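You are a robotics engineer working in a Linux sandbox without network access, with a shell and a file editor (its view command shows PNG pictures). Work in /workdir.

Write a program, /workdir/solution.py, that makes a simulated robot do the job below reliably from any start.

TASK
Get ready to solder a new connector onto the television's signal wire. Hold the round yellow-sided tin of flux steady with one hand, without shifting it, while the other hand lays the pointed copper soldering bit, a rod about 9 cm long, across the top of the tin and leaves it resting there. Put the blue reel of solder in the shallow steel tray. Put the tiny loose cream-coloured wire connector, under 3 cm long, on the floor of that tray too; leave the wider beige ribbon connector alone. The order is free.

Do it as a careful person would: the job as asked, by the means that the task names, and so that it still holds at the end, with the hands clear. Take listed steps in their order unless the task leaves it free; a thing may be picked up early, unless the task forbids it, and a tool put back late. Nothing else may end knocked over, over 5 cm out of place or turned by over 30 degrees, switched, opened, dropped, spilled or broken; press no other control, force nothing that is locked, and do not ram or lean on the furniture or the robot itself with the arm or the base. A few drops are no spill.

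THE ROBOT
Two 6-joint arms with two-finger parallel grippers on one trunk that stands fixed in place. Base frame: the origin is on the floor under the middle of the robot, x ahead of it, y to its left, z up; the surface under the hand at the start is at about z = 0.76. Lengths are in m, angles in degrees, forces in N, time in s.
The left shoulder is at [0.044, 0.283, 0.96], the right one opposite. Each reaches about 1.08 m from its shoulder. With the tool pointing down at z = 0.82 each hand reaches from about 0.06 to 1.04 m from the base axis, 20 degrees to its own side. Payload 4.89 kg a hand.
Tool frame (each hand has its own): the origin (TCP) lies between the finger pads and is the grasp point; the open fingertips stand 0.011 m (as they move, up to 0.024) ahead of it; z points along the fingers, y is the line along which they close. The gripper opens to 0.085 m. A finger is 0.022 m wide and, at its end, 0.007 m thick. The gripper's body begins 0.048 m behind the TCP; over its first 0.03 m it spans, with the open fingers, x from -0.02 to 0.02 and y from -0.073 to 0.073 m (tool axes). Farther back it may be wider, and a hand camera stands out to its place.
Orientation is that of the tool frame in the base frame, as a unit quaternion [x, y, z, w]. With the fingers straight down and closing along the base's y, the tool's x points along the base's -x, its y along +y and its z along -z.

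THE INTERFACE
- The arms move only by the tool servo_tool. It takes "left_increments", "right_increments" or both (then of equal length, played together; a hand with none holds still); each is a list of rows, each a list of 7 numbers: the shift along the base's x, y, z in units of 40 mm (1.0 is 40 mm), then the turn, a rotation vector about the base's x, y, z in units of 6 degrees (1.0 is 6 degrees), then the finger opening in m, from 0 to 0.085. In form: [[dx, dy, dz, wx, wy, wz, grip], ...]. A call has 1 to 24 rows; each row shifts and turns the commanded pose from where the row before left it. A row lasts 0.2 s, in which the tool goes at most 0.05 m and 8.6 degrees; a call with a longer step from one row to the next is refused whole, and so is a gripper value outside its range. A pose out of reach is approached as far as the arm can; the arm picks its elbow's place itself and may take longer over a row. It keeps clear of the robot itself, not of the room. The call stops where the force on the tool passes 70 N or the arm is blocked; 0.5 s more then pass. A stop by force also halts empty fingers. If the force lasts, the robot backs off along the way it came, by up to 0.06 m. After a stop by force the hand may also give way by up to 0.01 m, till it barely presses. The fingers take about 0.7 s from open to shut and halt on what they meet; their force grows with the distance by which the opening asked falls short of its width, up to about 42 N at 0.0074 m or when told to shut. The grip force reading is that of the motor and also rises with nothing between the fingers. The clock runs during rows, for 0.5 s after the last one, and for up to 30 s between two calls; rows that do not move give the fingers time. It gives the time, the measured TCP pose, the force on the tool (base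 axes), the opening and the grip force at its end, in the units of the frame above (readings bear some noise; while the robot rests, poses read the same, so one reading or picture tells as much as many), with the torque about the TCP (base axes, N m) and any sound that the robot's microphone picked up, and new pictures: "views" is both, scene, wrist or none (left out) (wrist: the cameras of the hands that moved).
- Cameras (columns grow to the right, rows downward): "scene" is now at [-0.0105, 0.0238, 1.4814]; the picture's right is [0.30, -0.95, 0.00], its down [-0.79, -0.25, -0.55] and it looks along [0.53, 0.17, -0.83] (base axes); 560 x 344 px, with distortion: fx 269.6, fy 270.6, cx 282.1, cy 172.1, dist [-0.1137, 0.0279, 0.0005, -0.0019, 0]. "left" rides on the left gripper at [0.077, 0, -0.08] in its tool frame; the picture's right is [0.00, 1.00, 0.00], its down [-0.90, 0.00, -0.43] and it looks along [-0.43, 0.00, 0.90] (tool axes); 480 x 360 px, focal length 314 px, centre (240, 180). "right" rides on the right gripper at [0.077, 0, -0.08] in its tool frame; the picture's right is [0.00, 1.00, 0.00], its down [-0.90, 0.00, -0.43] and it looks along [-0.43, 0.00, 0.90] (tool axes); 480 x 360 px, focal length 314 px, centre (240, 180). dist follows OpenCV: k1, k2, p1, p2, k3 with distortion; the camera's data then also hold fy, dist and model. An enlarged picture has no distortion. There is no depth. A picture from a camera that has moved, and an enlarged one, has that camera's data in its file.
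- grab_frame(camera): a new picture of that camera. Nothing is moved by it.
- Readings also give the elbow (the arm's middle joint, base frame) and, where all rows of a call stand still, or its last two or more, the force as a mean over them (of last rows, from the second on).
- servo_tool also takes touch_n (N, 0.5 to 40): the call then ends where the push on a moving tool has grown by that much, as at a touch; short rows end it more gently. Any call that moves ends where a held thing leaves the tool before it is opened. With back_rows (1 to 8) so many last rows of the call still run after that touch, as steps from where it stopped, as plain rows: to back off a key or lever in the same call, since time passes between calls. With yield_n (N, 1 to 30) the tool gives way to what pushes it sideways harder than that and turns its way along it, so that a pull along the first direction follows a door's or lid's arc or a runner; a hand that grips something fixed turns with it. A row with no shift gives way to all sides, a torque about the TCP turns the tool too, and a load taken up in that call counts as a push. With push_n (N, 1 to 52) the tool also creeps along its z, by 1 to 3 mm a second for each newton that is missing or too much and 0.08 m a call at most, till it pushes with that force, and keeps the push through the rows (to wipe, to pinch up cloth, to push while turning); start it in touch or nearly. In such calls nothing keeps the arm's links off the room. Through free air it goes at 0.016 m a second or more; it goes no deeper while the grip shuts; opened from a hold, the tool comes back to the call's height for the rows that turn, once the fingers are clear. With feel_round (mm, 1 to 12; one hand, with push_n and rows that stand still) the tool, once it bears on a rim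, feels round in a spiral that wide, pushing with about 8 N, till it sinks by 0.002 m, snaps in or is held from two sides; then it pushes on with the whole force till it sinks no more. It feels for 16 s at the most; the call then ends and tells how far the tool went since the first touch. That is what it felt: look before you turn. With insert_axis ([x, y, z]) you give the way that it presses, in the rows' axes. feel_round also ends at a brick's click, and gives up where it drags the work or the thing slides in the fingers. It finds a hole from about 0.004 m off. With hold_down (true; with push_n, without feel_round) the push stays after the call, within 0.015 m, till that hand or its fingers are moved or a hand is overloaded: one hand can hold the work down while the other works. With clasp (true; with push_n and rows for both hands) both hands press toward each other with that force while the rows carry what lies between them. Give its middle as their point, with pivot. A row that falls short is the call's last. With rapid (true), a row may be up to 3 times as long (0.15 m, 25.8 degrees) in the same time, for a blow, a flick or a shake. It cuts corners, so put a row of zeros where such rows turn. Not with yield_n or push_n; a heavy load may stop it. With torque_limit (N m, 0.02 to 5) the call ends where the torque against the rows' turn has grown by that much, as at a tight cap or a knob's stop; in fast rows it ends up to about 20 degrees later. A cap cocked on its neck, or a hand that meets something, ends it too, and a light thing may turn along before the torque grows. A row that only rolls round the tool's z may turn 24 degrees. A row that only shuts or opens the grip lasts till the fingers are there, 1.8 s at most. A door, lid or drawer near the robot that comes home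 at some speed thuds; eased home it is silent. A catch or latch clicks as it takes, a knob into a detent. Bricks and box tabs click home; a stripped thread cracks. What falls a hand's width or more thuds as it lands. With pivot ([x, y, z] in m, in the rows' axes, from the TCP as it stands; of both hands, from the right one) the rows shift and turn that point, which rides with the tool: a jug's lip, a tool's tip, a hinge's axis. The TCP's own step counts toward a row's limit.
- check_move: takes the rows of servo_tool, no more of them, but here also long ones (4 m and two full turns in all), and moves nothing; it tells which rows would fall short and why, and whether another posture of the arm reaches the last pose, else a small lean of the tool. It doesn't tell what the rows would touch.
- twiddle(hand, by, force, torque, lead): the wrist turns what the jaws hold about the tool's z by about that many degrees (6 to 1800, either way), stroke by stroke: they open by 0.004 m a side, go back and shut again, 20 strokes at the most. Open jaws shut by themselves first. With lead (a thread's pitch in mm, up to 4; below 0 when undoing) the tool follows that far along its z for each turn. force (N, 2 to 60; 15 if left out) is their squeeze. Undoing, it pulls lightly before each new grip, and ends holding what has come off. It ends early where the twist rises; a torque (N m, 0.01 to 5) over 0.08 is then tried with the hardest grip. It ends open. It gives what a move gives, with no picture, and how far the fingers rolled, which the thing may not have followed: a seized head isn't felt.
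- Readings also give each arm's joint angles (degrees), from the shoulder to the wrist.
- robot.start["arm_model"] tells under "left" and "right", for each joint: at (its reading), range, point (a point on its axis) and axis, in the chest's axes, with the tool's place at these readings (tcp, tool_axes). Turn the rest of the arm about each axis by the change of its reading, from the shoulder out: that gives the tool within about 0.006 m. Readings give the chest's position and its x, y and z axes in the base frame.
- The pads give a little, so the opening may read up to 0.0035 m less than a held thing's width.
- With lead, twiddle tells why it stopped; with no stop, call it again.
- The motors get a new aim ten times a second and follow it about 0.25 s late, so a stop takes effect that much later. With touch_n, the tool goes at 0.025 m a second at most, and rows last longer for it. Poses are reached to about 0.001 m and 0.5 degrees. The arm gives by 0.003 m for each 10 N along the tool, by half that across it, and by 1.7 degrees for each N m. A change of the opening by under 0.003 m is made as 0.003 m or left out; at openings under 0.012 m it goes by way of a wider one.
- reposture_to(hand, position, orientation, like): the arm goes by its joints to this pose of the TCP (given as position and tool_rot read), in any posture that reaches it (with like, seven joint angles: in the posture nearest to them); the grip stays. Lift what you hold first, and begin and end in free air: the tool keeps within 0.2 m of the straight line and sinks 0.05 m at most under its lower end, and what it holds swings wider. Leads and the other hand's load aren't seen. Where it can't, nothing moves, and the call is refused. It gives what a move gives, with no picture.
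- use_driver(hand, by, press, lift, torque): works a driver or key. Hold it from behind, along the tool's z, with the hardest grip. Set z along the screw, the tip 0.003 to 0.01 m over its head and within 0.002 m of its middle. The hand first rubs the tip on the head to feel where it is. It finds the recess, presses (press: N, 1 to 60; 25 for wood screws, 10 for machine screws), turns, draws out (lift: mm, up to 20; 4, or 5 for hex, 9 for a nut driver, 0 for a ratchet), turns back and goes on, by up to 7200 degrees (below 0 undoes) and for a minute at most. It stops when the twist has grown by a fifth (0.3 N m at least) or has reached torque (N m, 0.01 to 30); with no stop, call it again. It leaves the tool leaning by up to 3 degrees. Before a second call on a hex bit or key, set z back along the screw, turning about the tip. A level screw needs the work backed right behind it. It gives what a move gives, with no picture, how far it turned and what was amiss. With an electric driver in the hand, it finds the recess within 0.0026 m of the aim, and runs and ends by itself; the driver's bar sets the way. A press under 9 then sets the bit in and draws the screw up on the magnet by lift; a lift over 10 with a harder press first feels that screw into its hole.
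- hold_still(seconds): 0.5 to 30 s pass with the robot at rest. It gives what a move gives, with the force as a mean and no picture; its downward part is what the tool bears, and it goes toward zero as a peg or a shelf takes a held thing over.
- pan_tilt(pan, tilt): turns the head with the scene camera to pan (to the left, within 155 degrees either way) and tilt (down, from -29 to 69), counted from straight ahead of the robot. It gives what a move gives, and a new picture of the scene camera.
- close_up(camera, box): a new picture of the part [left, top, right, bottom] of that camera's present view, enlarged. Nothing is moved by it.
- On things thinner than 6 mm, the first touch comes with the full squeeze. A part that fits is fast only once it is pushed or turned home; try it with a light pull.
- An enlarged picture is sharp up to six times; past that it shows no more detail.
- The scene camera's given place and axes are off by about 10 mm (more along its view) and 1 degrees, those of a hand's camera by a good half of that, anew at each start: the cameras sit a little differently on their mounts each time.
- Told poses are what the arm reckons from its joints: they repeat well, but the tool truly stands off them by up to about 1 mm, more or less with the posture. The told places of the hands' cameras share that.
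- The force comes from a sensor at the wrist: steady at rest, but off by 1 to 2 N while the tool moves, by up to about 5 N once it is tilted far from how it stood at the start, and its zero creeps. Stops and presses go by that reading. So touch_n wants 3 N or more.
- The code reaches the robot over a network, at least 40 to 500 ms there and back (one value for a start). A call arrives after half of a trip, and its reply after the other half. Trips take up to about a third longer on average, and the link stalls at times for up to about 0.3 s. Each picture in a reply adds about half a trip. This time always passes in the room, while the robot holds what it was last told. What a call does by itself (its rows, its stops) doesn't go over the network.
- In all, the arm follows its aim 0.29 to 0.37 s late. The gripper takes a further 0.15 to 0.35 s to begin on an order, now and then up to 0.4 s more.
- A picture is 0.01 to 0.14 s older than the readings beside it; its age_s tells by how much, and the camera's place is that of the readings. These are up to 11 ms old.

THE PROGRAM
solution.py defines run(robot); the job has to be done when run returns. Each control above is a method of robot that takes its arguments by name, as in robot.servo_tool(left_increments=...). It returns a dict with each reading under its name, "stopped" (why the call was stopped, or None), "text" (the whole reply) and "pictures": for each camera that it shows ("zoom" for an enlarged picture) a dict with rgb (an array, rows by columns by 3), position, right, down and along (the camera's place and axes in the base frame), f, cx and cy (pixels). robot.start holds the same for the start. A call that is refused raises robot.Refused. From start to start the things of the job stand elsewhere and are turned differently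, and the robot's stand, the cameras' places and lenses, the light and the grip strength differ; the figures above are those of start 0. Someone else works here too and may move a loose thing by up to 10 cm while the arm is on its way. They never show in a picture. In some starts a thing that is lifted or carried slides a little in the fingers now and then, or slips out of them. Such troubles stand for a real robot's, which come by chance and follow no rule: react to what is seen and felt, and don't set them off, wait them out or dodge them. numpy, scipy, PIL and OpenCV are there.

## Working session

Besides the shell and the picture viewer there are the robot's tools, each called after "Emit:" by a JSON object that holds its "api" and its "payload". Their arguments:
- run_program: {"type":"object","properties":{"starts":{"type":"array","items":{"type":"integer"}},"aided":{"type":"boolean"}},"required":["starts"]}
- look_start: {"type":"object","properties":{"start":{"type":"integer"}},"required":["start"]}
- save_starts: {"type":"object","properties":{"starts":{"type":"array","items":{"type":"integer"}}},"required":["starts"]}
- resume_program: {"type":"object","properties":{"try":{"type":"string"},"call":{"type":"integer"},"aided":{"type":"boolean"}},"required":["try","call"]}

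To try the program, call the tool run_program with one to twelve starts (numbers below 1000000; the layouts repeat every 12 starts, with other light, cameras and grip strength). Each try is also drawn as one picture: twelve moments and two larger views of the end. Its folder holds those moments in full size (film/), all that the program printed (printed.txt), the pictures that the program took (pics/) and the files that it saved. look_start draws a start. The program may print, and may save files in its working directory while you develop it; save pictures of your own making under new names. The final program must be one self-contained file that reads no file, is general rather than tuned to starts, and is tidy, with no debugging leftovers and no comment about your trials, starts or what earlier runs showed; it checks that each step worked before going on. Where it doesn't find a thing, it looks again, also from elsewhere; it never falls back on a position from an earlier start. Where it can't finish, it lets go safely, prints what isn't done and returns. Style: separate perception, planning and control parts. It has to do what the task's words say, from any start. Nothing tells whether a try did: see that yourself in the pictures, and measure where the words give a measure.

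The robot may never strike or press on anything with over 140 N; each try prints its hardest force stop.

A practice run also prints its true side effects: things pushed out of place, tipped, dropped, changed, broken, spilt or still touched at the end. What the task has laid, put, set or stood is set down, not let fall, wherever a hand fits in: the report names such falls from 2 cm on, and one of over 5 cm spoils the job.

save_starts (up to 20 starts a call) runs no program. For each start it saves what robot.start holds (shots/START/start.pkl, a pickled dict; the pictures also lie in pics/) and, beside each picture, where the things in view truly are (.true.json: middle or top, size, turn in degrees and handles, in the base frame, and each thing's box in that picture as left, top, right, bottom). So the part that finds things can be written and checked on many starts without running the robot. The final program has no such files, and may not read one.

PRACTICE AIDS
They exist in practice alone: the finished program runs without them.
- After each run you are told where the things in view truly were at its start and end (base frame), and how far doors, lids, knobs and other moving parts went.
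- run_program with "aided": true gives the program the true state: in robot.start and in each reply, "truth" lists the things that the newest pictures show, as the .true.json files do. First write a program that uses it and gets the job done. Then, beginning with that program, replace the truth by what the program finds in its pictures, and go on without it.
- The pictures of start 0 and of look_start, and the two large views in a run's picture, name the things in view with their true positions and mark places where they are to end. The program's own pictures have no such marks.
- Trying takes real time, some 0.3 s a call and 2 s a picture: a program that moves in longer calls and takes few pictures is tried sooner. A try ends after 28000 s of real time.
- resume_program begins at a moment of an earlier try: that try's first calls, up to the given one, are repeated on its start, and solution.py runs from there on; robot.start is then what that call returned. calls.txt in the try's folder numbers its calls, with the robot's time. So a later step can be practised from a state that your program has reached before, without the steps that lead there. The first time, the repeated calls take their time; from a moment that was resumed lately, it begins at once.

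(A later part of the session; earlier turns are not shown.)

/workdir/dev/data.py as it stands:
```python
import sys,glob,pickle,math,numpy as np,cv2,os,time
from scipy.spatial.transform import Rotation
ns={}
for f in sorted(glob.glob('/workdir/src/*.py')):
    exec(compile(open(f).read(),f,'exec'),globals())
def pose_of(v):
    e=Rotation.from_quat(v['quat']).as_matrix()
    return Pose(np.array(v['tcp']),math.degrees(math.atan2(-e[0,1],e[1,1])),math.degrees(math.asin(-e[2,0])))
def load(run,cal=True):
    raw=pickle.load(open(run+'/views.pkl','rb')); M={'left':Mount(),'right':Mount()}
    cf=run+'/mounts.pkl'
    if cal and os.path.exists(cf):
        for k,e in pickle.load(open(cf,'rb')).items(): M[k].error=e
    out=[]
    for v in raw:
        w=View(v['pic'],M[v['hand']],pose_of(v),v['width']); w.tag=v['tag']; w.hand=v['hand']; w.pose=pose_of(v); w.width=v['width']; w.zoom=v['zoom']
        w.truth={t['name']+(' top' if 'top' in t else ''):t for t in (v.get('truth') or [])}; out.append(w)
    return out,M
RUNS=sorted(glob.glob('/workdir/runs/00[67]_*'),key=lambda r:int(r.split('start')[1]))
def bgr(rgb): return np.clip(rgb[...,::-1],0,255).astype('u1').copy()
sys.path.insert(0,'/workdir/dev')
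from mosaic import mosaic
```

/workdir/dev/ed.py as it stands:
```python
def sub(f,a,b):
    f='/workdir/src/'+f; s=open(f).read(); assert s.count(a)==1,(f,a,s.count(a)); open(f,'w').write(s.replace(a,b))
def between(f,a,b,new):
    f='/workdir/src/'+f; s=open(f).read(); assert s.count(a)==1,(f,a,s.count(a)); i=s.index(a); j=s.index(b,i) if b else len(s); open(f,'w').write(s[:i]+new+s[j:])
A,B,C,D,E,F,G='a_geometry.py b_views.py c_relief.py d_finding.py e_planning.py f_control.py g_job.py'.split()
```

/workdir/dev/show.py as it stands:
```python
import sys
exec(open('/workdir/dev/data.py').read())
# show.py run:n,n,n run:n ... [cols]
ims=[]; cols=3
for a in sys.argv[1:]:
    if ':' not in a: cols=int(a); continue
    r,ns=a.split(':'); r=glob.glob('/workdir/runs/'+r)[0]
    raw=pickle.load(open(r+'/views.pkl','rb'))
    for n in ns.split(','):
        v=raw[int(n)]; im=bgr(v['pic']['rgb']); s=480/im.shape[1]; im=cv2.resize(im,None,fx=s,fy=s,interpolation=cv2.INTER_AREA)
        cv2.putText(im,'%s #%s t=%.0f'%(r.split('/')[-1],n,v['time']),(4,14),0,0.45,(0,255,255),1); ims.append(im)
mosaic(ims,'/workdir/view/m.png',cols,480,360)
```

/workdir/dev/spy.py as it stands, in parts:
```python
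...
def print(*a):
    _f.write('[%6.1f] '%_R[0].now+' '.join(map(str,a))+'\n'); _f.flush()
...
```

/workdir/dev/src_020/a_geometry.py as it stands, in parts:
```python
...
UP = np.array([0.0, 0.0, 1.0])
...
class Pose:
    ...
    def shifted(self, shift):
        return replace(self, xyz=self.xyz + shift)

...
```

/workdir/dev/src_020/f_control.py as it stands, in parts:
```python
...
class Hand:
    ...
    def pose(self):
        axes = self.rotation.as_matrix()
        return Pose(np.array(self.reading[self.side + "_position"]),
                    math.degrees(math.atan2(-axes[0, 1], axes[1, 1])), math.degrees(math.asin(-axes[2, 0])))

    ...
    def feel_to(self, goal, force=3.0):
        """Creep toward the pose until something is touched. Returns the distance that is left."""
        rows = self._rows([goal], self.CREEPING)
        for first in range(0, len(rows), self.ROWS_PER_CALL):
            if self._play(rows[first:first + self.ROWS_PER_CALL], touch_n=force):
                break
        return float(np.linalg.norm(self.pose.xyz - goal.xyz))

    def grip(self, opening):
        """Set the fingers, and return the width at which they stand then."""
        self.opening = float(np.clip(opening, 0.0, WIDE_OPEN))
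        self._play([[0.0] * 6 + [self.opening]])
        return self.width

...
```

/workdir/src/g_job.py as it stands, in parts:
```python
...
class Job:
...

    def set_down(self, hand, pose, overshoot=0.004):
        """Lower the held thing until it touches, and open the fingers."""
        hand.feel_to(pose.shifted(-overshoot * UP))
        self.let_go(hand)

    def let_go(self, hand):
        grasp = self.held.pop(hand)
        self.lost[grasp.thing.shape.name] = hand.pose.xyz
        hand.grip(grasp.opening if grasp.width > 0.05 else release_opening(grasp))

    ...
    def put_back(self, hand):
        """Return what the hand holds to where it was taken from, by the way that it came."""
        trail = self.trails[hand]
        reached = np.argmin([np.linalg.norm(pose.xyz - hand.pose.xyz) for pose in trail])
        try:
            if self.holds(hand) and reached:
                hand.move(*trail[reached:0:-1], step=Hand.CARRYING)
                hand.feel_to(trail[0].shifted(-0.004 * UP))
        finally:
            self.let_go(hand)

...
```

Emit:
{"api": "run_program", "payload": {"starts": [22,6,2,8], "aided": true}}

```text
start 22: the program ran to its end; ended at 337 s after 189 calls; force stops 0; side effects: none; picture: runs/022_start22/film.png
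truly, at the start (base frame, m): flux tin middle [0.522, 0.129, 0.769], turned -22.0 degrees; copper soldering bit middle [0.46, 0.218, 0.765], turned -90.0 degrees; solder reel middle [0.664, 0.062, 0.773], turned -166.0 degrees; parts tray top [0.86, -0.12, 0.763], turned -95.0 degrees; cream wire connector middle [0.595, 0.089, 0.763], turned -6.0 degrees; anode lead middle [0.683, 0.37, 0.897]; neck board harness middle [0.566, 0.392, 0.874]; yoke harness middle [0.652, 0.417, 0.867]; opened television middle [0.644, 0.458, 0.926], turned -57.0 degrees; TV main board middle [0.647, 0.344, 0.807], turned -57.0 degrees; red speaker wire middle [0.544, 0.537, 0.781]; heat sink middle [0.566, -0.226, 0.775], turned -40.0 degrees; tester switch middle [0.687, -0.085, 0.795], turned to -10.0 degrees (shut -10.0, open 10.0); far socket switch middle [0.505, -0.277, 0.798], turned to -10.0 degrees (shut -10.0, open 10.0); AV line tester middle [0.7, -0.12, 0.777], turned -86.0 degrees; middle socket switch middle [0.467, -0.255, 0.798], turned to -10.0 degrees (shut -10.0, open 10.0)
truly, at the end (base frame, m): flux tin middle [0.522, 0.129, 0.769], turned -23.0 degrees; copper soldering bit middle [0.521, 0.124, 0.781], turned -90.0 degrees; solder reel middle [0.664, 0.062, 0.773], turned -166.0 degrees; parts tray top [0.86, -0.12, 0.763], turned -95.0 degrees; cream wire connector middle [0.595, 0.089, 0.763], turned -6.0 degrees; far socket switch middle [0.505, -0.277, 0.798], turned to -10.0 degrees (shut -10.0, open 10.0); black plug adapter middle [0.449, -0.286, 0.812], turned -30.0 degrees; middle socket switch middle [0.467, -0.255, 0.798], turned to -10.0 degrees (shut -10.0, open 10.0); heat sink middle [0.566, -0.226, 0.775], turned -40.0 degrees; orange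 iron plug middle [0.416, -0.26, 0.808], turned -30.0 degrees; near socket switch middle [0.431, -0.234, 0.798], turned to -10.0 degrees (shut -10.0, open 10.0); screw middle [0.535, -0.177, 0.762], turned -140.0 degrees; soldering iron middle [0.5, -0.229, 0.773], turned -33.0 degrees; red slider middle [0.496, -0.145, 0.774], slid to -0.0 (shut 0.0, open 0.012); screw middle [0.504, -0.177, 0.762], turned 150.0 degrees; extension board middle [0.457, -0.272, 0.778], turned -30.0 degrees
truly, parts that move: tester switch turns from -10 (shut) to 10 (open) degrees: -10 at the start, -10 to -10 on the way, -10 at the end; far socket switch turns from -10 (shut) to 10 (open) degrees: -10 at the start, -10 to -10 on the way, -10 at the end; middle socket switch turns from -10 (shut) to 10 (open) degrees: -10 at the start, -10 to -10 on the way, -10 at the end; near socket switch turns from -10 (shut) to 10 (open) degrees: -10 at the start, -10 to -10 on the way, -10 at the end; red slider slides from 0 (shut) to 12 (open) mm: -0 at the start, -0 to -0 on the way, -0 at the end; black test button slides from 0 (shut) to 1 (open) mm: -0 at the start, -0 to -0 on the way, -0 at the end; sprung battery contact slides from 0 (shut) to 4 (open) mm: -0 at the start, -0 to -0 on the way, -0 at the end; bench drawer slides from 0 (shut) to 330 (open) mm: 216 at the start, 216 to 216 on the way, 216 at the end

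start 6: the program ran to its end; ended at 388 s after 189 calls; force stops 0; side effects: none; picture: runs/022_start6/film.png
truly, at the start (base frame, m): flux tin middle [0.559, 0.038, 0.77], turned 67.0 degrees; copper soldering bit middle [0.46, 0.118, 0.765], turned -90.0 degrees; solder reel middle [0.72, -0.012, 0.773], turned -96.0 degrees; parts tray top [0.86, -0.22, 0.763], turned -95.0 degrees; neck board harness middle [0.566, 0.292, 0.874]; anode lead middle [0.683, 0.27, 0.897]; yoke harness middle [0.652, 0.317, 0.867]; TV main board middle [0.647, 0.244, 0.807], turned -57.0 degrees; ribbon connector middle [0.591, 0.129, 0.769], turned -13.0 degrees; pink high-voltage wire middle [0.597, 0.11, 0.766]; red speaker wire middle [0.544, 0.437, 0.781]; opened television middle [0.644, 0.358, 0.926], turned -57.0 degrees; white signal wire middle [0.562, 0.039, 0.765]; iron rest middle [0.73, -0.335, 0.782], turned -2.0 degrees; tester switch middle [0.687, -0.185, 0.795], turned to -10.0 degrees (shut -10.0, open 10.0); AV line tester middle [0.7, -0.22, 0.777], turned -86.0 degrees
truly, at the end (base frame, m): flux tin middle [0.558, 0.038, 0.77], turned 67.0 degrees; copper soldering bit middle [0.56, 0.037, 0.782], turned -89.0 degrees; solder reel middle [0.72, -0.012, 0.773], turned -96.0 degrees; parts tray top [0.86, -0.22, 0.763], turned -95.0 degrees; cream wire connector middle [0.571, -0.041, 0.763], turned 150.0 degrees; red slider middle [0.496, -0.245, 0.774], slid to -0.0 (shut 0.0, open 0.012); disc capacitor middle [0.562, -0.234, 0.762], turned -70.0 degrees; disc capacitor middle [0.545, -0.223, 0.762], turned -150.0 degrees; screw middle [0.556, -0.195, 0.762], turned 100.0 degrees; black jumper wire middle [0.542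, -0.228, 0.761]; disc capacitor middle [0.529, -0.229, 0.762], turned 157.0 degrees; disc capacitor middle [0.528, -0.215, 0.762], turned 180.0 degrees; tester switch middle [0.687, -0.185, 0.795], turned to -10.0 degrees (shut -10.0, open 10.0); screw middle [0.52, -0.203, 0.762], turned 131.0 degrees; screw middle [0.589, -0.176, 0.762], turned 130.0 degrees; slide switch middle [0.498, -0.246, 0.765], turned -4.0 degrees
truly, parts that move: tester switch turns from -10 (shut) to 10 (open) degrees: -10 at the start, -10 to -10 on the way, -10 at the end; near socket switch turns from -10 (shut) to 10 (open) degrees: -10 at the start, -10 to -10 on the way, -10 at the end; red slider slides from 0 (shut) to 12 (open) mm: -0 at the start, -0 to -0 on the way, -0 at the end; black test button slides from 0 (shut) to 1 (open) mm: -0 at the start, -0 to -0 on the way, -0 at the end; sprung battery contact slides from 0 (shut) to 4 (open) mm: -0 at the start, -0 to -0 on the way, -0 at the end; bench drawer slides from 0 (shut) to 330 (open) mm: 216 at the start, 216 to 216 on the way, 216 at the end; remote battery spring slides from 0 (shut) to 4 (open) mm: 1.3 at the start, 1.3 to 1.3 on the way, 1.3 at the end

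start 2: the program ran to its end; ended at 375 s after 189 calls; force stops 0; side effects: none; picture: runs/022_start2/film.png
truly, at the start (base frame, m): flux tin middle [0.481, 0.026, 0.77], turned -14.0 degrees; copper soldering bit middle [0.46, 0.118, 0.765], turned -90.0 degrees; solder reel middle [0.673, -0.029, 0.773], turned 104.0 degrees; parts tray top [0.86, -0.22, 0.763], turned -95.0 degrees; cream wire connector middle [0.596, -0.006, 0.763], turned 90.0 degrees; neck board harness middle [0.566, 0.292, 0.874]; anode lead middle [0.683, 0.27, 0.897]; heat sink middle [0.566, -0.326, 0.775], turned -40.0 degrees; far socket switch middle [0.505, -0.377, 0.798], turned to -10.0 degrees (shut -10.0, open 10.0); yoke harness middle [0.652, 0.317, 0.867]; tester switch middle [0.687, -0.185, 0.795], turned to -10.0 degrees (shut -10.0, open 10.0); screw middle [0.535, -0.277, 0.762], turned -140.0 degrees; middle socket switch middle [0.467, -0.355, 0.798], turned to -10.0 degrees (shut -10.0, open 10.0); AV line tester middle [0.7, -0.22, 0.777], turned -86.0 degrees; black plug adapter middle [0.449, -0.386, 0.812], turned -30.0 degrees; disc capacitor middle [0.562, -0.234, 0.762], turned -70.0 degrees
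truly, at the end (base frame, m): flux tin middle [0.482, 0.027, 0.77], turned -15.0 degrees; copper soldering bit middle [0.482, 0.025, 0.783], turned -90.0 degrees; solder reel middle [0.673, -0.029, 0.773], turned 104.0 degrees; parts tray top [0.86, -0.22, 0.763], turned -95.0 degrees; cream wire connector middle [0.596, -0.006, 0.763], turned 90.0 degrees; red slider middle [0.496, -0.245, 0.774], slid to -0.0 (shut 0.0, open 0.012); disc capacitor middle [0.545, -0.223, 0.762], turned -150.0 degrees; disc capacitor middle [0.562, -0.234, 0.762], turned -70.0 degrees; black jumper wire middle [0.542, -0.228, 0.761]; disc capacitor middle [0.529, -0.229, 0.762], turned 157.0 degrees; disc capacitor middle [0.528, -0.215, 0.762], turned 180.0 degrees; tester switch middle [0.687, -0.185, 0.795], turned to -10.0 degrees (shut -10.0, open 10.0); screw middle [0.52, -0.203, 0.762], turned 131.0 degrees; screw middle [0.589, -0.176, 0.762], turned 130.0 degrees; slide switch middle [0.498, -0.246, 0.765], turned -4.0 degrees; disc capacitor middle [0.506, -0.202, 0.762], turned -20.0 degrees
truly, parts that move: far socket switch turns from -10 (shut) to 10 (open) degrees: -10 at the start, -10 to -10 on the way, -10 at the end; tester switch turns from -10 (shut) to 10 (open) degrees: -10 at the start, -10 to -10 on the way, -10 at the end; middle socket switch turns from -10 (shut) to 10 (open) degrees: -10 at the start, -10 to -10 on the way, -10 at the end; red slider slides from 0 (shut) to 12 (open) mm: -0 at the start, -0 to -0 on the way, -0 at the end; black test button slides from 0 (shut) to 1 (open) mm: -0 at the start, -0 to -0 on the way, -0 at the end; sprung battery contact slides from 0 (shut) to 4 (open) mm: -0 at the start, -0 to -0 on the way, -0 at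 the end; bench drawer slides from 0 (shut) to 330 (open) mm: 216 at the start, 216 to 216 on the way, 216 at the end; number 6 key slides from 0 (shut) to 1 (open) mm: -0 at the start, -0 to -0 on the way, -0 at the end

start 8: the program ran to its end; ended at 377 s after 177 calls; force stops 0; side effects: none; picture: runs/022_start8/film.png
truly, at the start (base frame, m): flux tin middle [0.529, 0.061, 0.77], turned -86.0 degrees; copper soldering bit middle [0.51, 0.168, 0.765], turned -90.0 degrees; solder reel middle [0.711, 0.029, 0.773], turned -130.0 degrees; parts tray top [0.91, -0.17, 0.763], turned -95.0 degrees; cream wire connector middle [0.607, 0.111, 0.763], turned -106.0 degrees; neck board harness middle [0.616, 0.342, 0.874]; anode lead middle [0.733, 0.32, 0.897]; yoke harness middle [0.702, 0.367, 0.867]; opened television middle [0.694, 0.408, 0.926], turned -57.0 degrees; TV main board middle [0.697, 0.294, 0.807], turned -57.0 degrees; red slider middle [0.546, -0.195, 0.774], slid to -0.0 (shut 0.0, open 0.012); middle socket switch middle [0.517, -0.305, 0.798], turned to -10.0 degrees (shut -10.0, open 10.0); far socket switch middle [0.555, -0.327, 0.798], turned to -10.0 degrees (shut -10.0, open 10.0); black plug adapter middle [0.499, -0.336, 0.812], turned -30.0 degrees; disc capacitor middle [0.612, -0.184, 0.762], turned -70.0 degrees; slide switch middle [0.548, -0.196, 0.765], turned -4.0 degrees
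truly, at the end (base frame, m): flux tin middle [0.529, 0.061, 0.77], turned -86.0 degrees; copper soldering bit middle [0.53, 0.059, 0.782], turned -91.0 degrees; solder reel middle [0.711, 0.029, 0.773], turned -130.0 degrees; parts tray top [0.91, -0.17, 0.763], turned -95.0 degrees; cream wire connector middle [0.607, 0.111, 0.763], turned -106.0 degrees; black plug adapter middle [0.499, -0.336, 0.812], turned -30.0 degrees; middle socket switch middle [0.517, -0.305, 0.798], turned to -10.0 degrees (shut -10.0, open 10.0); orange iron plug middle [0.466, -0.31, 0.808], turned -30.0 degrees; near socket switch middle [0.481, -0.284, 0.798], turned to -10.0 degrees (shut -10.0, open 10.0); far socket switch middle [0.555, -0.327, 0.798], turned to -10.0 degrees (shut -10.0, open 10.0); red slider middle [0.546, -0.195, 0.774], slid to -0.0 (shut 0.0, open 0.012); soldering iron middle [0.55, -0.279, 0.773], turned -33.0 degrees; slide switch middle [0.548, -0.196, 0.765], turned -4.0 degrees; silver capacitor middle [0.511, -0.221, 0.767], turned -60.0 degrees; screw middle [0.554, -0.227, 0.762], turned 150.0 degrees; heat sink middle [0.616, -0.276, 0.775], turned -40.0 degrees
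truly, parts that move: red slider slides from 0 (shut) to 12 (open) mm: -0 at the start, -0 to -0 on the way, -0 at the end; middle socket switch turns from -10 (shut) to 10 (open) degrees: -10 at the start, -10 to -10 on the way, -10 at the end; far socket switch turns from -10 (shut) to 10 (open) degrees: -10 at the start, -10 to -10 on the way, -10 at the end; number 3 key slides from 0 (shut) to 1 (open) mm: -0 at the start, -0 to -0 on the way, -0 at the end; black test button slides from 0 (shut) to 1 (open) mm: -0 at the start, -0 to -0 on the way, -0 at the end; sprung battery contact slides from 0 (shut) to 4 (open) mm: -0 at the start, -0 to -0 on the way, -0 at the end; tester switch turns from -10 (shut) to 10 (open) degrees: -10 at the start, -10 to -10 on the way, -10 at the end; bench drawer slides from 0 (shut) to 330 (open) mm: 216 at the start, 216 to 216 on the way, 216 at the end
```

```bash
cd /workdir && for r in 22 6 2 8; do echo == $r; grep -v -e 'suspect t' -e 'suspect reel' -e 'suspect cream' -e 'recheck tin' -e 'grip ' -e 'test drop' runs/022_start$r/log.txt | uniq | cut -c1-170; done
```

```text
== 22
[  37.2]   suspect copper bit [0.46   0.2184 0.76  ] -90 0.67 16 ok
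[  69.4]   laying grasp cost 0.05 copper bit
[  69.4]   lay costs 0.05 0.05 0.05 wait 0.05 yaws [-90, -90, 90]
[  72.7]   recheck copper bit 16 [0.  0.9 0. ] 0.0 0.74
[  74.1]   recheck copper bit 17 [-0.2  1.9  0. ] -0.9 0.72
[  85.6] DROPPED [{'centre': [0.498, 0.196, 0.765], 'size': [0.093, 0.011, 0.01], 'yaw': -40.0, 'tilt': 120, 'foot_top_z': [0.758, 0.772]}]
[ 127.8]   suspect copper bit [0.4977 0.1956 0.76  ] -39 0.67 16 ok
[ 159.9]   laying grasp cost 0.71 copper bit
[ 159.9]   plan cost 0.00 put 0.05  yaw -39 -> -90 lean 0 opening 0.028 at [0.46  0.218 0.76 ] -90
[ 159.9]   carry rise 46 46 46 46 41 36 31 31 31
[ 162.9]   recheck copper bit 35 [0.4 0.2 0. ] 0.0 0.72
[ 164.3]   recheck copper bit 36 [0.5 0.4 0. ] 0.0 0.72
[ 176.7]   set down, above plan 0.0003
[ 178.2]   laying grasp cost 0.05 copper bit
[ 178.2]   lay costs 0.05 0.05 0.05 wait 0.05 yaws [-90, -90, 90]
[ 181.8]   recheck copper bit 37 [0.2 1.1 0. ] 0.0 0.74
[ 183.2]   recheck copper bit 38 [0.  2.1 0. ] 0.0 0.73
[ 193.7] DROPPED [{'centre': [0.523, 0.242, 0.765], 'size': [0.093, 0.011, 0.01], 'yaw': -111.0, 'tilt': 60, 'foot_top_z': [0.758, 0.772]}]
[ 236.9]   suspect copper bit [0.523 0.243 0.76 ] -112 0.56 16 ok
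[ 269.1]   laying grasp cost 7.06 copper bit
[ 269.1]   plan cost 0.09 put 0.05  yaw -112 -> -90 lean 0 opening 0.028 at [0.46  0.218 0.76 ] -90
[ 269.1]   carry rise 59 59 50 40 31 31 31
[ 272.4]   recheck copper bit 56 [-1.  -0.9  0. ] 0.9 0.72
[ 273.8]   recheck copper bit 57 [-1.  -0.8  0. ] 0.9 0.72
[ 286.2]   set down, above plan 0.0001
[ 287.7]   laying grasp cost 0.09 copper bit
[ 287.7]   lay costs 0.09 0.05 0.05 wait 0.05 yaws [-90, -90, 90]
[ 291.5]   recheck copper bit 58 [0.1 0.5 0. ] 0.0 0.74
[ 292.9]   recheck copper bit 59 [-0.1  1.3  0. ] 0.0 0.72
[ 318.5]   set down, above plan 0.0011
[ 331.4]   recheck copper bit 62 [-0.2 -1.7  0. ] 0.0 0.6
[ 337.3] Done.
[ 337.3] END real 586 s, calls 189, pictures 64
== 6
[  44.8]   suspect copper bit [0.46   0.1181 0.76  ] -90 0.68 16 ok
[  77.5]   laying grasp cost 0.05 copper bit
[  77.5]   lay costs 0.05 0.05 0.05 wait 0.05 yaws [-90, -90, 90]
[  81.4]   recheck copper bit 16 [-0.7  0.9  0. ] 0.0 0.73
[  83.2]   recheck copper bit 17 [-0.4  1.1  0. ] 0.0 0.7
[  95.8] DROPPED [{'centre': [0.552, 0.145, 0.77], 'size': [0.093, 0.011, 0.01], 'yaw': -113.0, 'tilt': 64, 'foot_top_z': [0.759, 0.782]}]
[ 149.2]   suspect copper bit [0.5547 0.1446 0.76  ] -115 0.48 16 ok
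[ 181.8]   laying grasp cost 6.82 copper bit
[ 181.8]   plan cost 0.11 put 0.05  yaw -115 -> -90 lean 0 opening 0.028 at [0.46  0.118 0.76 ] -90
[ 181.8]   carry rise 57 57 56 48 40 32 32 31
[ 185.3]   recheck copper bit 35 [-4.1  0.   0. ] 2.7 0.65
[ 187.2]   recheck copper bit 36 [-4.2 -0.6  0. ] 2.7 0.65
[ 200.8]   set down, above plan 0.0181
[ 202.5]   laying grasp cost 0.05 copper bit
[ 202.5]   lay costs 0.05 0.05 0.05 wait 0.05 yaws [-90, -90, 90]
[ 206.6]   recheck copper bit 37 [-3.5 -1.5  0. ] 2.7 0.72
[ 208.4]   recheck copper bit 38 [-3.6 -1.   0. ] 2.7 0.7
[ 221.1] DROPPED [{'centre': [0.572, 0.134, 0.768], 'size': [0.093, 0.011, 0.01], 'yaw': -83.0, 'tilt': 57, 'foot_top_z': [0.757, 0.778]}]
[ 272.8]   suspect copper bit [0.5787 0.1305 0.76  ] -84 0.51 16 ok
[ 305.4]   laying grasp cost 10.30 copper bit
[ 305.4]   plan cost 1.89 put 0.18  yaw 96 -> 90 lean 15 opening 0.028 at [0.46  0.118 0.76 ] -90
[ 305.4]   carry rise 59 59 58 56 48 40 32 31 31 31
[ 310.6]   recheck copper bit 56 [-2.3  4.5  0. ] -2.7 0.51
[ 312.4]   recheck copper bit 57 [-2.3  6.4  0. ] -2.7 0.52
[ 326.8]   set down, above plan -0.0009
[ 328.5]   laying grasp cost 0.05 copper bit
[ 328.5]   lay costs 0.05 0.05 0.05 wait 0.05 yaws [-90, -90, 90]
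[ 336.4]   recheck copper bit 58 [-0.2  0.3  0. ] 0.0 0.74
[ 338.2]   recheck copper bit 59 [-0.2  0.3  0. ] 0.0 0.71
[ 367.3]   set down, above plan -0.0004
[ 381.2]   recheck copper bit 62 [ 1.6 -0.5  0. ] 0.0 0.45
[ 388.1] Done.
[ 388.1] END real 622 s, calls 189, pictures 64
== 2
[  44.1]   suspect copper bit [0.4604 0.1178 0.76  ] -90 0.66 16 ok
[  76.8]   laying grasp cost 0.05 copper bit
[  76.8]   lay costs 0.05 0.05 0.05 wait 0.05 yaws [-90, -90, 90]
[  80.7]   recheck copper bit 16 [-0.5  0.9  0. ] 0.0 0.7
[  82.5]   recheck copper bit 17 [-0.2  1.7  0. ] 0.0 0.7
[  95.2] DROPPED [{'centre': [0.467, 0.107, 0.765], 'size': [0.093, 0.011, 0.01], 'yaw': -31.0, 'tilt': 0, 'foot_top_z': [0.76, 0.77]}]
[ 144.4]   suspect copper bit [0.4674 0.1062 0.76  ] -30 0.66 16 ok
[ 176.9]   laying grasp cost 0.98 copper bit
[ 176.9]   plan cost 0.00 put 0.05  yaw -30 -> -90 lean 0 opening 0.028 at [0.46  0.118 0.76 ] -90
[ 176.9]   carry rise 46 46 46 41 35 30 29 29 29 29
[ 180.6]   recheck copper bit 35 [-0.2 -0.2  0. ] 0.0 0.71
[ 182.4]   recheck copper bit 36 [-0.1 -0.   0. ] 0.0 0.71
[ 196.1]   set down, above plan -0.0003
[ 197.8]   laying grasp cost 0.05 copper bit
[ 197.8]   lay costs 0.05 0.05 0.05 wait 0.05 yaws [-90, -90, 90]
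[ 202.0]   recheck copper bit 37 [-1.1  1.2  0. ] 0.0 0.72
[ 203.8]   recheck copper bit 38 [-0.8  2.1  0. ] 0.0 0.7
[ 216.0] DROPPED [{'centre': [0.497, 0.124, 0.765], 'size': [0.093, 0.011, 0.01], 'yaw': -115.0, 'tilt': 60, 'foot_top_z': [0.758, 0.772]}]
[ 267.3]   suspect copper bit [0.4972 0.1235 0.76  ] -116 0.64 16 ok
[ 299.9]   laying grasp cost 3.96 copper bit
[ 299.9]   plan cost 0.09 put 0.05  yaw -116 -> -90 lean 0 opening 0.028 at [0.46  0.118 0.76 ] -90
[ 299.9]   carry rise 31 31 31 31 31 31
[ 303.6]   recheck copper bit 56 [-1.  -0.9  0. ] 0.9 0.73
[ 305.4]   recheck copper bit 57 [-0.9 -0.9  0. ] 0.9 0.73
[ 318.4]   set down, above plan -0.0003
[ 320.1]   laying grasp cost 0.05 copper bit
[ 320.1]   lay costs 0.05 0.05 0.05 wait 0.05 yaws [-90, -90, 90]
[ 324.2]   recheck copper bit 58 [-1.   0.3  0. ] 0.0 0.72
[ 326.0]   recheck copper bit 59 [-0.9  1.4  0. ] 0.0 0.7
[ 354.0]   set down, above plan 0.0015
[ 368.2]   recheck copper bit 62 [1.2 1.3 0. ] 0.0 0.6
[ 375.1] Done.
[ 375.1] END real 587 s, calls 189, pictures 64
== 8
[  48.1]   suspect copper bit [0.5103 0.1679 0.76  ] -90 0.65 16 ok
[  81.1]   laying grasp cost 0.05 copper bit
[  81.1]   lay costs 0.05 0.05 0.05 wait 0.05 yaws [-90, -90, 90]
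[  84.7]   recheck copper bit 16 [0.4 0.7 0. ] 0.0 0.71
[  86.5]   recheck copper bit 17 [0.3 2.2 0. ] 0.0 0.7
[  99.6] DROPPED [{'centre': [0.55, 0.144, 0.766], 'size': [0.093, 0.011, 0.01], 'yaw': -153.0, 'tilt': 3, 'foot_top_z': [0.759, 0.773]}]
[ 156.6]   suspect copper bit [0.5521 0.1446 0.76  ] -152 0.58 16 ok
[ 189.5]   laying grasp cost 1.30 copper bit
[ 189.5]   plan cost 0.04 put 0.18  yaw 28 -> 90 lean 0 opening 0.028 at [0.51  0.168 0.76 ] -90
[ 189.5]   carry rise 33 33 33 32 32 31 31 31 31 30 30
[ 193.0]   recheck copper bit 35 [ 0.4 -0.   0. ] 0.0 0.68
[ 194.9]   recheck copper bit 36 [0.5 0.3 0. ] 0.0 0.66
[ 209.5]   set down, above plan -0.0003
[ 211.2]   laying grasp cost 0.05 copper bit
[ 211.2]   lay costs 0.05 0.05 0.05 wait 0.05 yaws [-90, -90, 90]
[ 219.0]   recheck copper bit 37 [ 0.9 -1.3  0. ] 0.0 0.73
[ 220.9]   recheck copper bit 38 [ 0.9 -0.   0. ] 0.0 0.72
[ 233.1] DROPPED [{'centre': [0.531, 0.157, 0.765], 'size': [0.093, 0.011, 0.01], 'yaw': -97.0, 'tilt': 0, 'foot_top_z': [0.76, 0.77]}]
[ 288.4]   suspect copper bit [0.5314 0.1575 0.76  ] -98 0.63 16 ok
[ 321.1]   laying grasp cost 0.07 copper bit
[ 321.1]   lay costs 0.06 0.05 0.05 wait 0.05 yaws [-98, -90, 90]
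[ 325.1]   recheck copper bit 56 [ 0.4 -0.3  0. ] 0.9 0.71
[ 327.1]   recheck copper bit 57 [0.6 2.3 0. ] 0.9 0.71
[ 355.0]   set down, above plan 0.0005
[ 369.1]   recheck copper bit 60 [1.1 2.  0. ] -0.9 0.62
[ 377.0] Done.
[ 377.0] END real 581 s, calls 177, pictures 62
```

```bash
cd /workdir && grep -n -i -e ' 19[0-9]\.' -e ' 20[0-2]\.' runs/022_start6/calls.txt | cut -c1-260; grep 'grip' runs/022_start6/log.txt; python3 dev/show.py 022_start6:35,36,37,38 4; ls runs/022_start6/film
```

```text
92:92 192.1 s servo_tool
93:93 193.8 s servo_tool
94:94 196.9 s servo_tool
95:95 198.7 s servo_tool
96:96 200.8 s servo_tool
97:97 202.5 s servo_tool
[  89.3]   grip left 0.0 -> 0.01 22.0
[  95.8]   grip left 0.02 -> 0.02 0.0
[  97.8]   grip left 0.0174 -> 0.0172 0.0
[ 193.8]   grip left 0.0 -> 0.0112 21.8
[ 200.8]   grip left 0.0174 -> 0.0176 0.1
[ 214.7]   grip left 0.0 -> 0.01 22.1
[ 221.1]   grip left 0.02 -> 0.02 0.0
[ 223.1]   grip left 0.0174 -> 0.0168 0.1
[ 319.0]   grip left 0.0 -> 0.0108 21.8
[ 326.8]   grip left 0.0174 -> 0.018 0.1
[ 344.7]   grip left 0.0 -> 0.01 21.5
[ 359.1]   grip right 0.05 -> 0.0552 12.7
[ 367.3]   grip left 0.0174 -> 0.0172 0.0
[ 371.9]   grip right 0.07 -> 0.0704 0.2
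00_0s.png
01_17s.png
02_38s.png
03_83s.png
04_101s.png
05_121s.png
06_135s.png
07_192s.png
08_225s.png
09_266s.png
10_340s.png
11_388s.png
```

View /workdir/view/m.png

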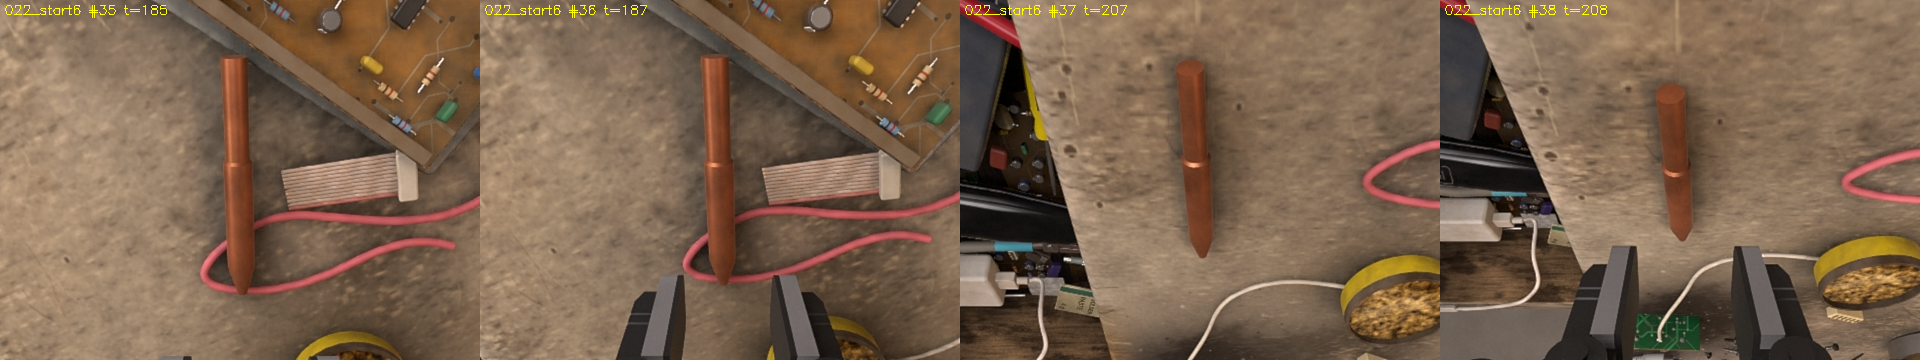

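```bash
cd /workdir && grep -h 'set down' runs/01[4-9]_*/log.txt runs/02*/log.txt | awk '{printf "%.0f\n",$NF*1000}' | sort -n | uniq -c | tr '\n' ';'; cat > solution.py <<'EOF'
import numpy as np
from PIL import Image
def run(robot):
    def show(tag,r): print(tag,np.round(r['left_position'],4),r['left_wrist_force'],r['left_torque'],r['left_grip_width'],r.get('stopped'))
    show('start',robot.start)
    Image.fromarray(robot.grab_frame(camera='left')['pictures']['left']['rgb']).save('a.png')
    z=robot.start['left_position'][2]-0.035
    r=robot.start
    for i in range(3):
        d=r['left_position'][2]-z; n=int(np.ceil(d/0.004))
        r=robot.servo_tool(left_increments=[[0,0,-d/n/0.04,0,0,0,0]]*n,touch_n=3.0); show('feel',r)
        r=robot.hold_still(seconds=0.5); show('still',r)
        p=robot.grab_frame(camera='left'); Image.fromarray(p['pictures']['left']['rgb']).save('b%d.png'%i)
        print([{k:t[k] for k in ('centre','foot_top_z','yaw')} for t in p['truth'] if 'copper' in t['name']])
EOF
```

```text
      3 -1;     12 -0;     13 0;     22 1;     13 2;      2 7;     24 9;     19 10;      1 18;      1 22;      1 26;      6 36;      9 37;      5 39;      2 40;
```

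Emit:
{"api": "resume_program", "payload": {"try": "022_start6", "call": 94, "aided": true}}

```text
start 6: the program ran to its end; ended at 207 s after 10 calls; force stops 0; side effects: copper bit is still touched; picture: runs/023_start6/film.png
truly, at the start (base frame, m): flux tin middle [0.559, 0.038, 0.77], turned 67.0 degrees; copper soldering bit middle [0.46, 0.118, 0.765], turned -90.0 degrees; solder reel middle [0.72, -0.012, 0.773], turned -96.0 degrees; parts tray top [0.86, -0.22, 0.763], turned -95.0 degrees; neck board harness middle [0.566, 0.292, 0.874]; anode lead middle [0.683, 0.27, 0.897]; yoke harness middle [0.652, 0.317, 0.867]; TV main board middle [0.647, 0.244, 0.807], turned -57.0 degrees; ribbon connector middle [0.591, 0.129, 0.769], turned -13.0 degrees; pink high-voltage wire middle [0.597, 0.11, 0.766]; red speaker wire middle [0.544, 0.437, 0.781]; opened television middle [0.644, 0.358, 0.926], turned -57.0 degrees; white signal wire middle [0.562, 0.039, 0.765]; iron rest middle [0.73, -0.335, 0.782], turned -2.0 degrees; tester switch middle [0.687, -0.185, 0.795], turned to -10.0 degrees (shut -10.0, open 10.0); AV line tester middle [0.7, -0.22, 0.777], turned -86.0 degrees
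truly, at the end (base frame, m): flux tin middle [0.559, 0.038, 0.77], turned 67.0 degrees; copper soldering bit middle [0.462, 0.118, 0.776], turned -90.0 degrees; solder reel middle [0.72, -0.012, 0.773], turned -96.0 degrees; parts tray top [0.86, -0.22, 0.763], turned -95.0 degrees; cream wire connector middle [0.571, -0.041, 0.763], turned 150.0 degrees; white signal wire middle [0.562, 0.039, 0.765]; pink high-voltage wire middle [0.598, 0.113, 0.766]; AV jack board middle [0.443, -0.062, 0.772], turned -7.0 degrees; bench drawer middle [0.394, 0.055, 0.662], slid to 0.216 (shut 0.0, open 0.33); silver remote middle [0.434, 0.163, 0.661], turned -120.0 degrees; mains tester middle [0.365, 0.06, 0.655], turned -96.0 degrees; AA battery middle [0.372, 0.172, 0.674], turned -113.0 degrees; grey remote middle [0.348, 0.136, 0.674], turned -113.0 degrees; scrap circuit board middle [0.395, 0.153, 0.649], turned -94.0 degrees; scrap circuit board middle [0.38, 0.03, 0.652], turned -88.0 degrees; wire joiner middle [0.414, 0.2, 0.658], turned -70.0 degrees
truly, parts that move: tester switch turns from -10 (shut) to 10 (open) degrees: -10 at the start, -10 to -10 on the way, -10 at the end; near socket switch turns from -10 (shut) to 10 (open) degrees: -10 at the start, -10 to -10 on the way, -10 at the end; black test button slides from 0 (shut) to 1 (open) mm: -0 at the start, -0 to -0 on the way, -0 at the end; sprung battery contact slides from 0 (shut) to 4 (open) mm: -0 at the start, -0 to -0 on the way, -0 at the end; bench drawer slides from 0 (shut) to 330 (open) mm: 216 at the start, 216 to 216 on the way, 216 at the end
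start [0.4616 0.0927 0.8153] [0.6, 0.6, -0.5] [-0.07, 0.07, -0.01] 0.0096 None
feel [0.4616 0.0927 0.8049] [0.2, 0.6, -0.5] [-0.13, 0.01, -0.02] 0.0096 stopped in row 5 (left hand): the force on the tool changed by as much as was asked; the commanded pose now lies on the row's line, as far along as the tool got
still [0.4617 0.0927 0.8051] [0.2, 0.9, -0.8] [-0.17, 0.02, -0.01] 0.0096 None
[{'centre': [0.462, 0.118, 0.78], 'foot_top_z': [0.762, 0.798], 'yaw': -90.0}]
feel [0.4617 0.0928 0.8017] [0.5, 0.3, -0.6] [-0.07, 0.08, -0.01] 0.0096 stopped in row 3 (left hand): the force on the tool changed by as much as was asked; the commanded pose now lies on the row's line, as far along as the tool got
still [0.4617 0.0928 0.802 ] [0.6, 0.3, -0.6] [-0.07, 0.09, -0.01] 0.0096 None
[{'centre': [0.462, 0.118, 0.778], 'foot_top_z': [0.761, 0.795], 'yaw': -90.0}]
feel [0.4618 0.0923 0.7985] [0.4, 0.1, -0.8] [-0.03, 0.06, -0.02] 0.0096 stopped in row 3 (left hand): the force on the tool changed by as much as was asked; the commanded pose now lies on the row's line, as far along as the tool got
still [0.4619 0.0923 0.7987] [0.1, 0.1, -0.7] [-0.02, 0.02, -0.02] 0.0096 None
[{'centre': [0.462, 0.118, 0.776], 'foot_top_z': [0.763, 0.789], 'yaw': -90.0}]
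```

```bash
cd /workdir && cat > /tmp/e.py <<'EOF'
exec(open('dev/ed.py').read())
between(G,'    def set_down(self','    def let_go','''    def set_down(self, hand, pose, overshoot=0.004):
        hand.settle(pose.shifted(-overshoot * UP))
        self.let_go(hand)

''')
sub(G,'hand.feel_to(trail[0].shifted(-0.004 * UP))','hand.settle(trail[0].shifted(-0.004 * UP))')
sub(F,'''    def grip(self, opening):''','''    def settle(self, goal):
        """Lower a held thing until it touches, and on for as long as it still gives way in the fingers."""
        before = math.inf
        while 0.008 < (gap := self.feel_to(goal)) < before - 0.002:
            before = gap

    def grip(self, opening):''')
EOF
python3 /tmp/e.py; for d in runs/01[1-69]_* runs/02[01]_*; do [ -f $d/log.txt ] && grep -B8 'left the tool' $d/log.txt | grep -e 'left the tool' -e ' grip ' | tail -2 | tr '\n' ' ' | cut -c1-130 | sed "s|^|$d |" | awk 1; done; ls -d runs/01[1-69]_* runs/02[01]_* | wc -l; grep -h DROPPED runs/017_*/log.txt | grep reel | cut -c1-260
```

```text
runs/013_start13 [ 451.2]   grip tin of flux short 0.0008 0.0556 19.4 [ 455.9] STOP call 222 stopped in row 7 (left hand): the held thing left the 
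runs/013_start14 [ 383.8]   grip copper bit short 0.0007 0.0101 20.9 [ 385.2] STOP call 212 stopped in row 4 (left hand): the held thing left the t
runs/014_start14 [ 123.5]   grip copper bit short 0.0011 0.0104 20.9 [ 124.8] STOP call 69 stopped in row 4 (left hand): the held thing left the to
runs/014_start15 [ 234.8]   grip reel of solder short 0.0005 0.0374 36.3 [ 236.4] STOP call 116 stopped in row 6 (right hand): the held thing left 
runs/015_start22 [ 328.5]   grip copper bit short 0.0007 0.0103 39.6 [ 329.9] STOP call 170 stopped in row 5 (left hand): the held thing left the t
runs/016_start18 [  71.8]   grip reel of solder short 0.0003 0.0363 27.2 [  73.7] STOP call 37 stopped in row 7 (right hand): the held thing left t
runs/019_start36 [ 395.1]   grip right 0.004 -> 0.0088 16.0 [ 403.6] STOP call 192 stopped in row 12 (right hand): the held thing left the tool; th
runs/020_start22 [  73.9]   grip left 0.0 -> 0.0099 39.9 [  76.0] STOP call 38 stopped in row 6 (left hand): the held thing left the tool; the comm
runs/021_start15 [ 213.2]   grip left 0.0 -> 0.0101 35.7 [ 214.6] STOP call 115 stopped in row 4 (left hand): the held thing left the tool; the com
46
[  83.0] DROPPED reel row 20 tcp [ 0.856 -0.183  0.826] [{'centre': [0.842, -0.164, 0.777], 'size': [0.069, 0.04, 0.026], 'yaw': 94.0, 'tilt': 0, 'foot_top_z': [0.764, 0.79]}]
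[  74.8] DROPPED reel row 8 tcp [ 0.756 -0.017  0.819] [{'centre': [0.75, -0.013, 0.773], 'size': [0.069, 0.04, 0.026], 'yaw': -94.0, 'tilt': 0, 'foot_top_z': [0.76, 0.787]}]
[  82.0] DROPPED reel row 5 tcp [ 0.722 -0.084  0.827] [{'centre': [0.761, -0.058, 0.784], 'size': [0.069, 0.04, 0.026], 'yaw': 78.0, 'tilt': 90, 'foot_top_z': [0.752, 0.816]}]
[  81.7] DROPPED reel row 6 tcp [ 0.732 -0.058  0.824] [{'centre': [0.727, -0.026, 0.773], 'size': [0.069, 0.04, 0.026], 'yaw': 89.0, 'tilt': 0, 'foot_top_z': [0.76, 0.786]}]
[  97.1] DROPPED reel row 12 tcp [ 0.813 -0.092  0.824] [{'centre': [0.81, -0.076, 0.773], 'size': [0.069, 0.04, 0.026], 'yaw': 123.0, 'tilt': 0, 'foot_top_z': [0.76, 0.786]}]
[  76.8] DROPPED reel row 8 tcp [ 0.797 -0.042  0.826] [{'centre': [0.779, -0.016, 0.773], 'size': [0.069, 0.04, 0.026], 'yaw': 160.0, 'tilt': 0, 'foot_top_z': [0.76, 0.786]}]
```

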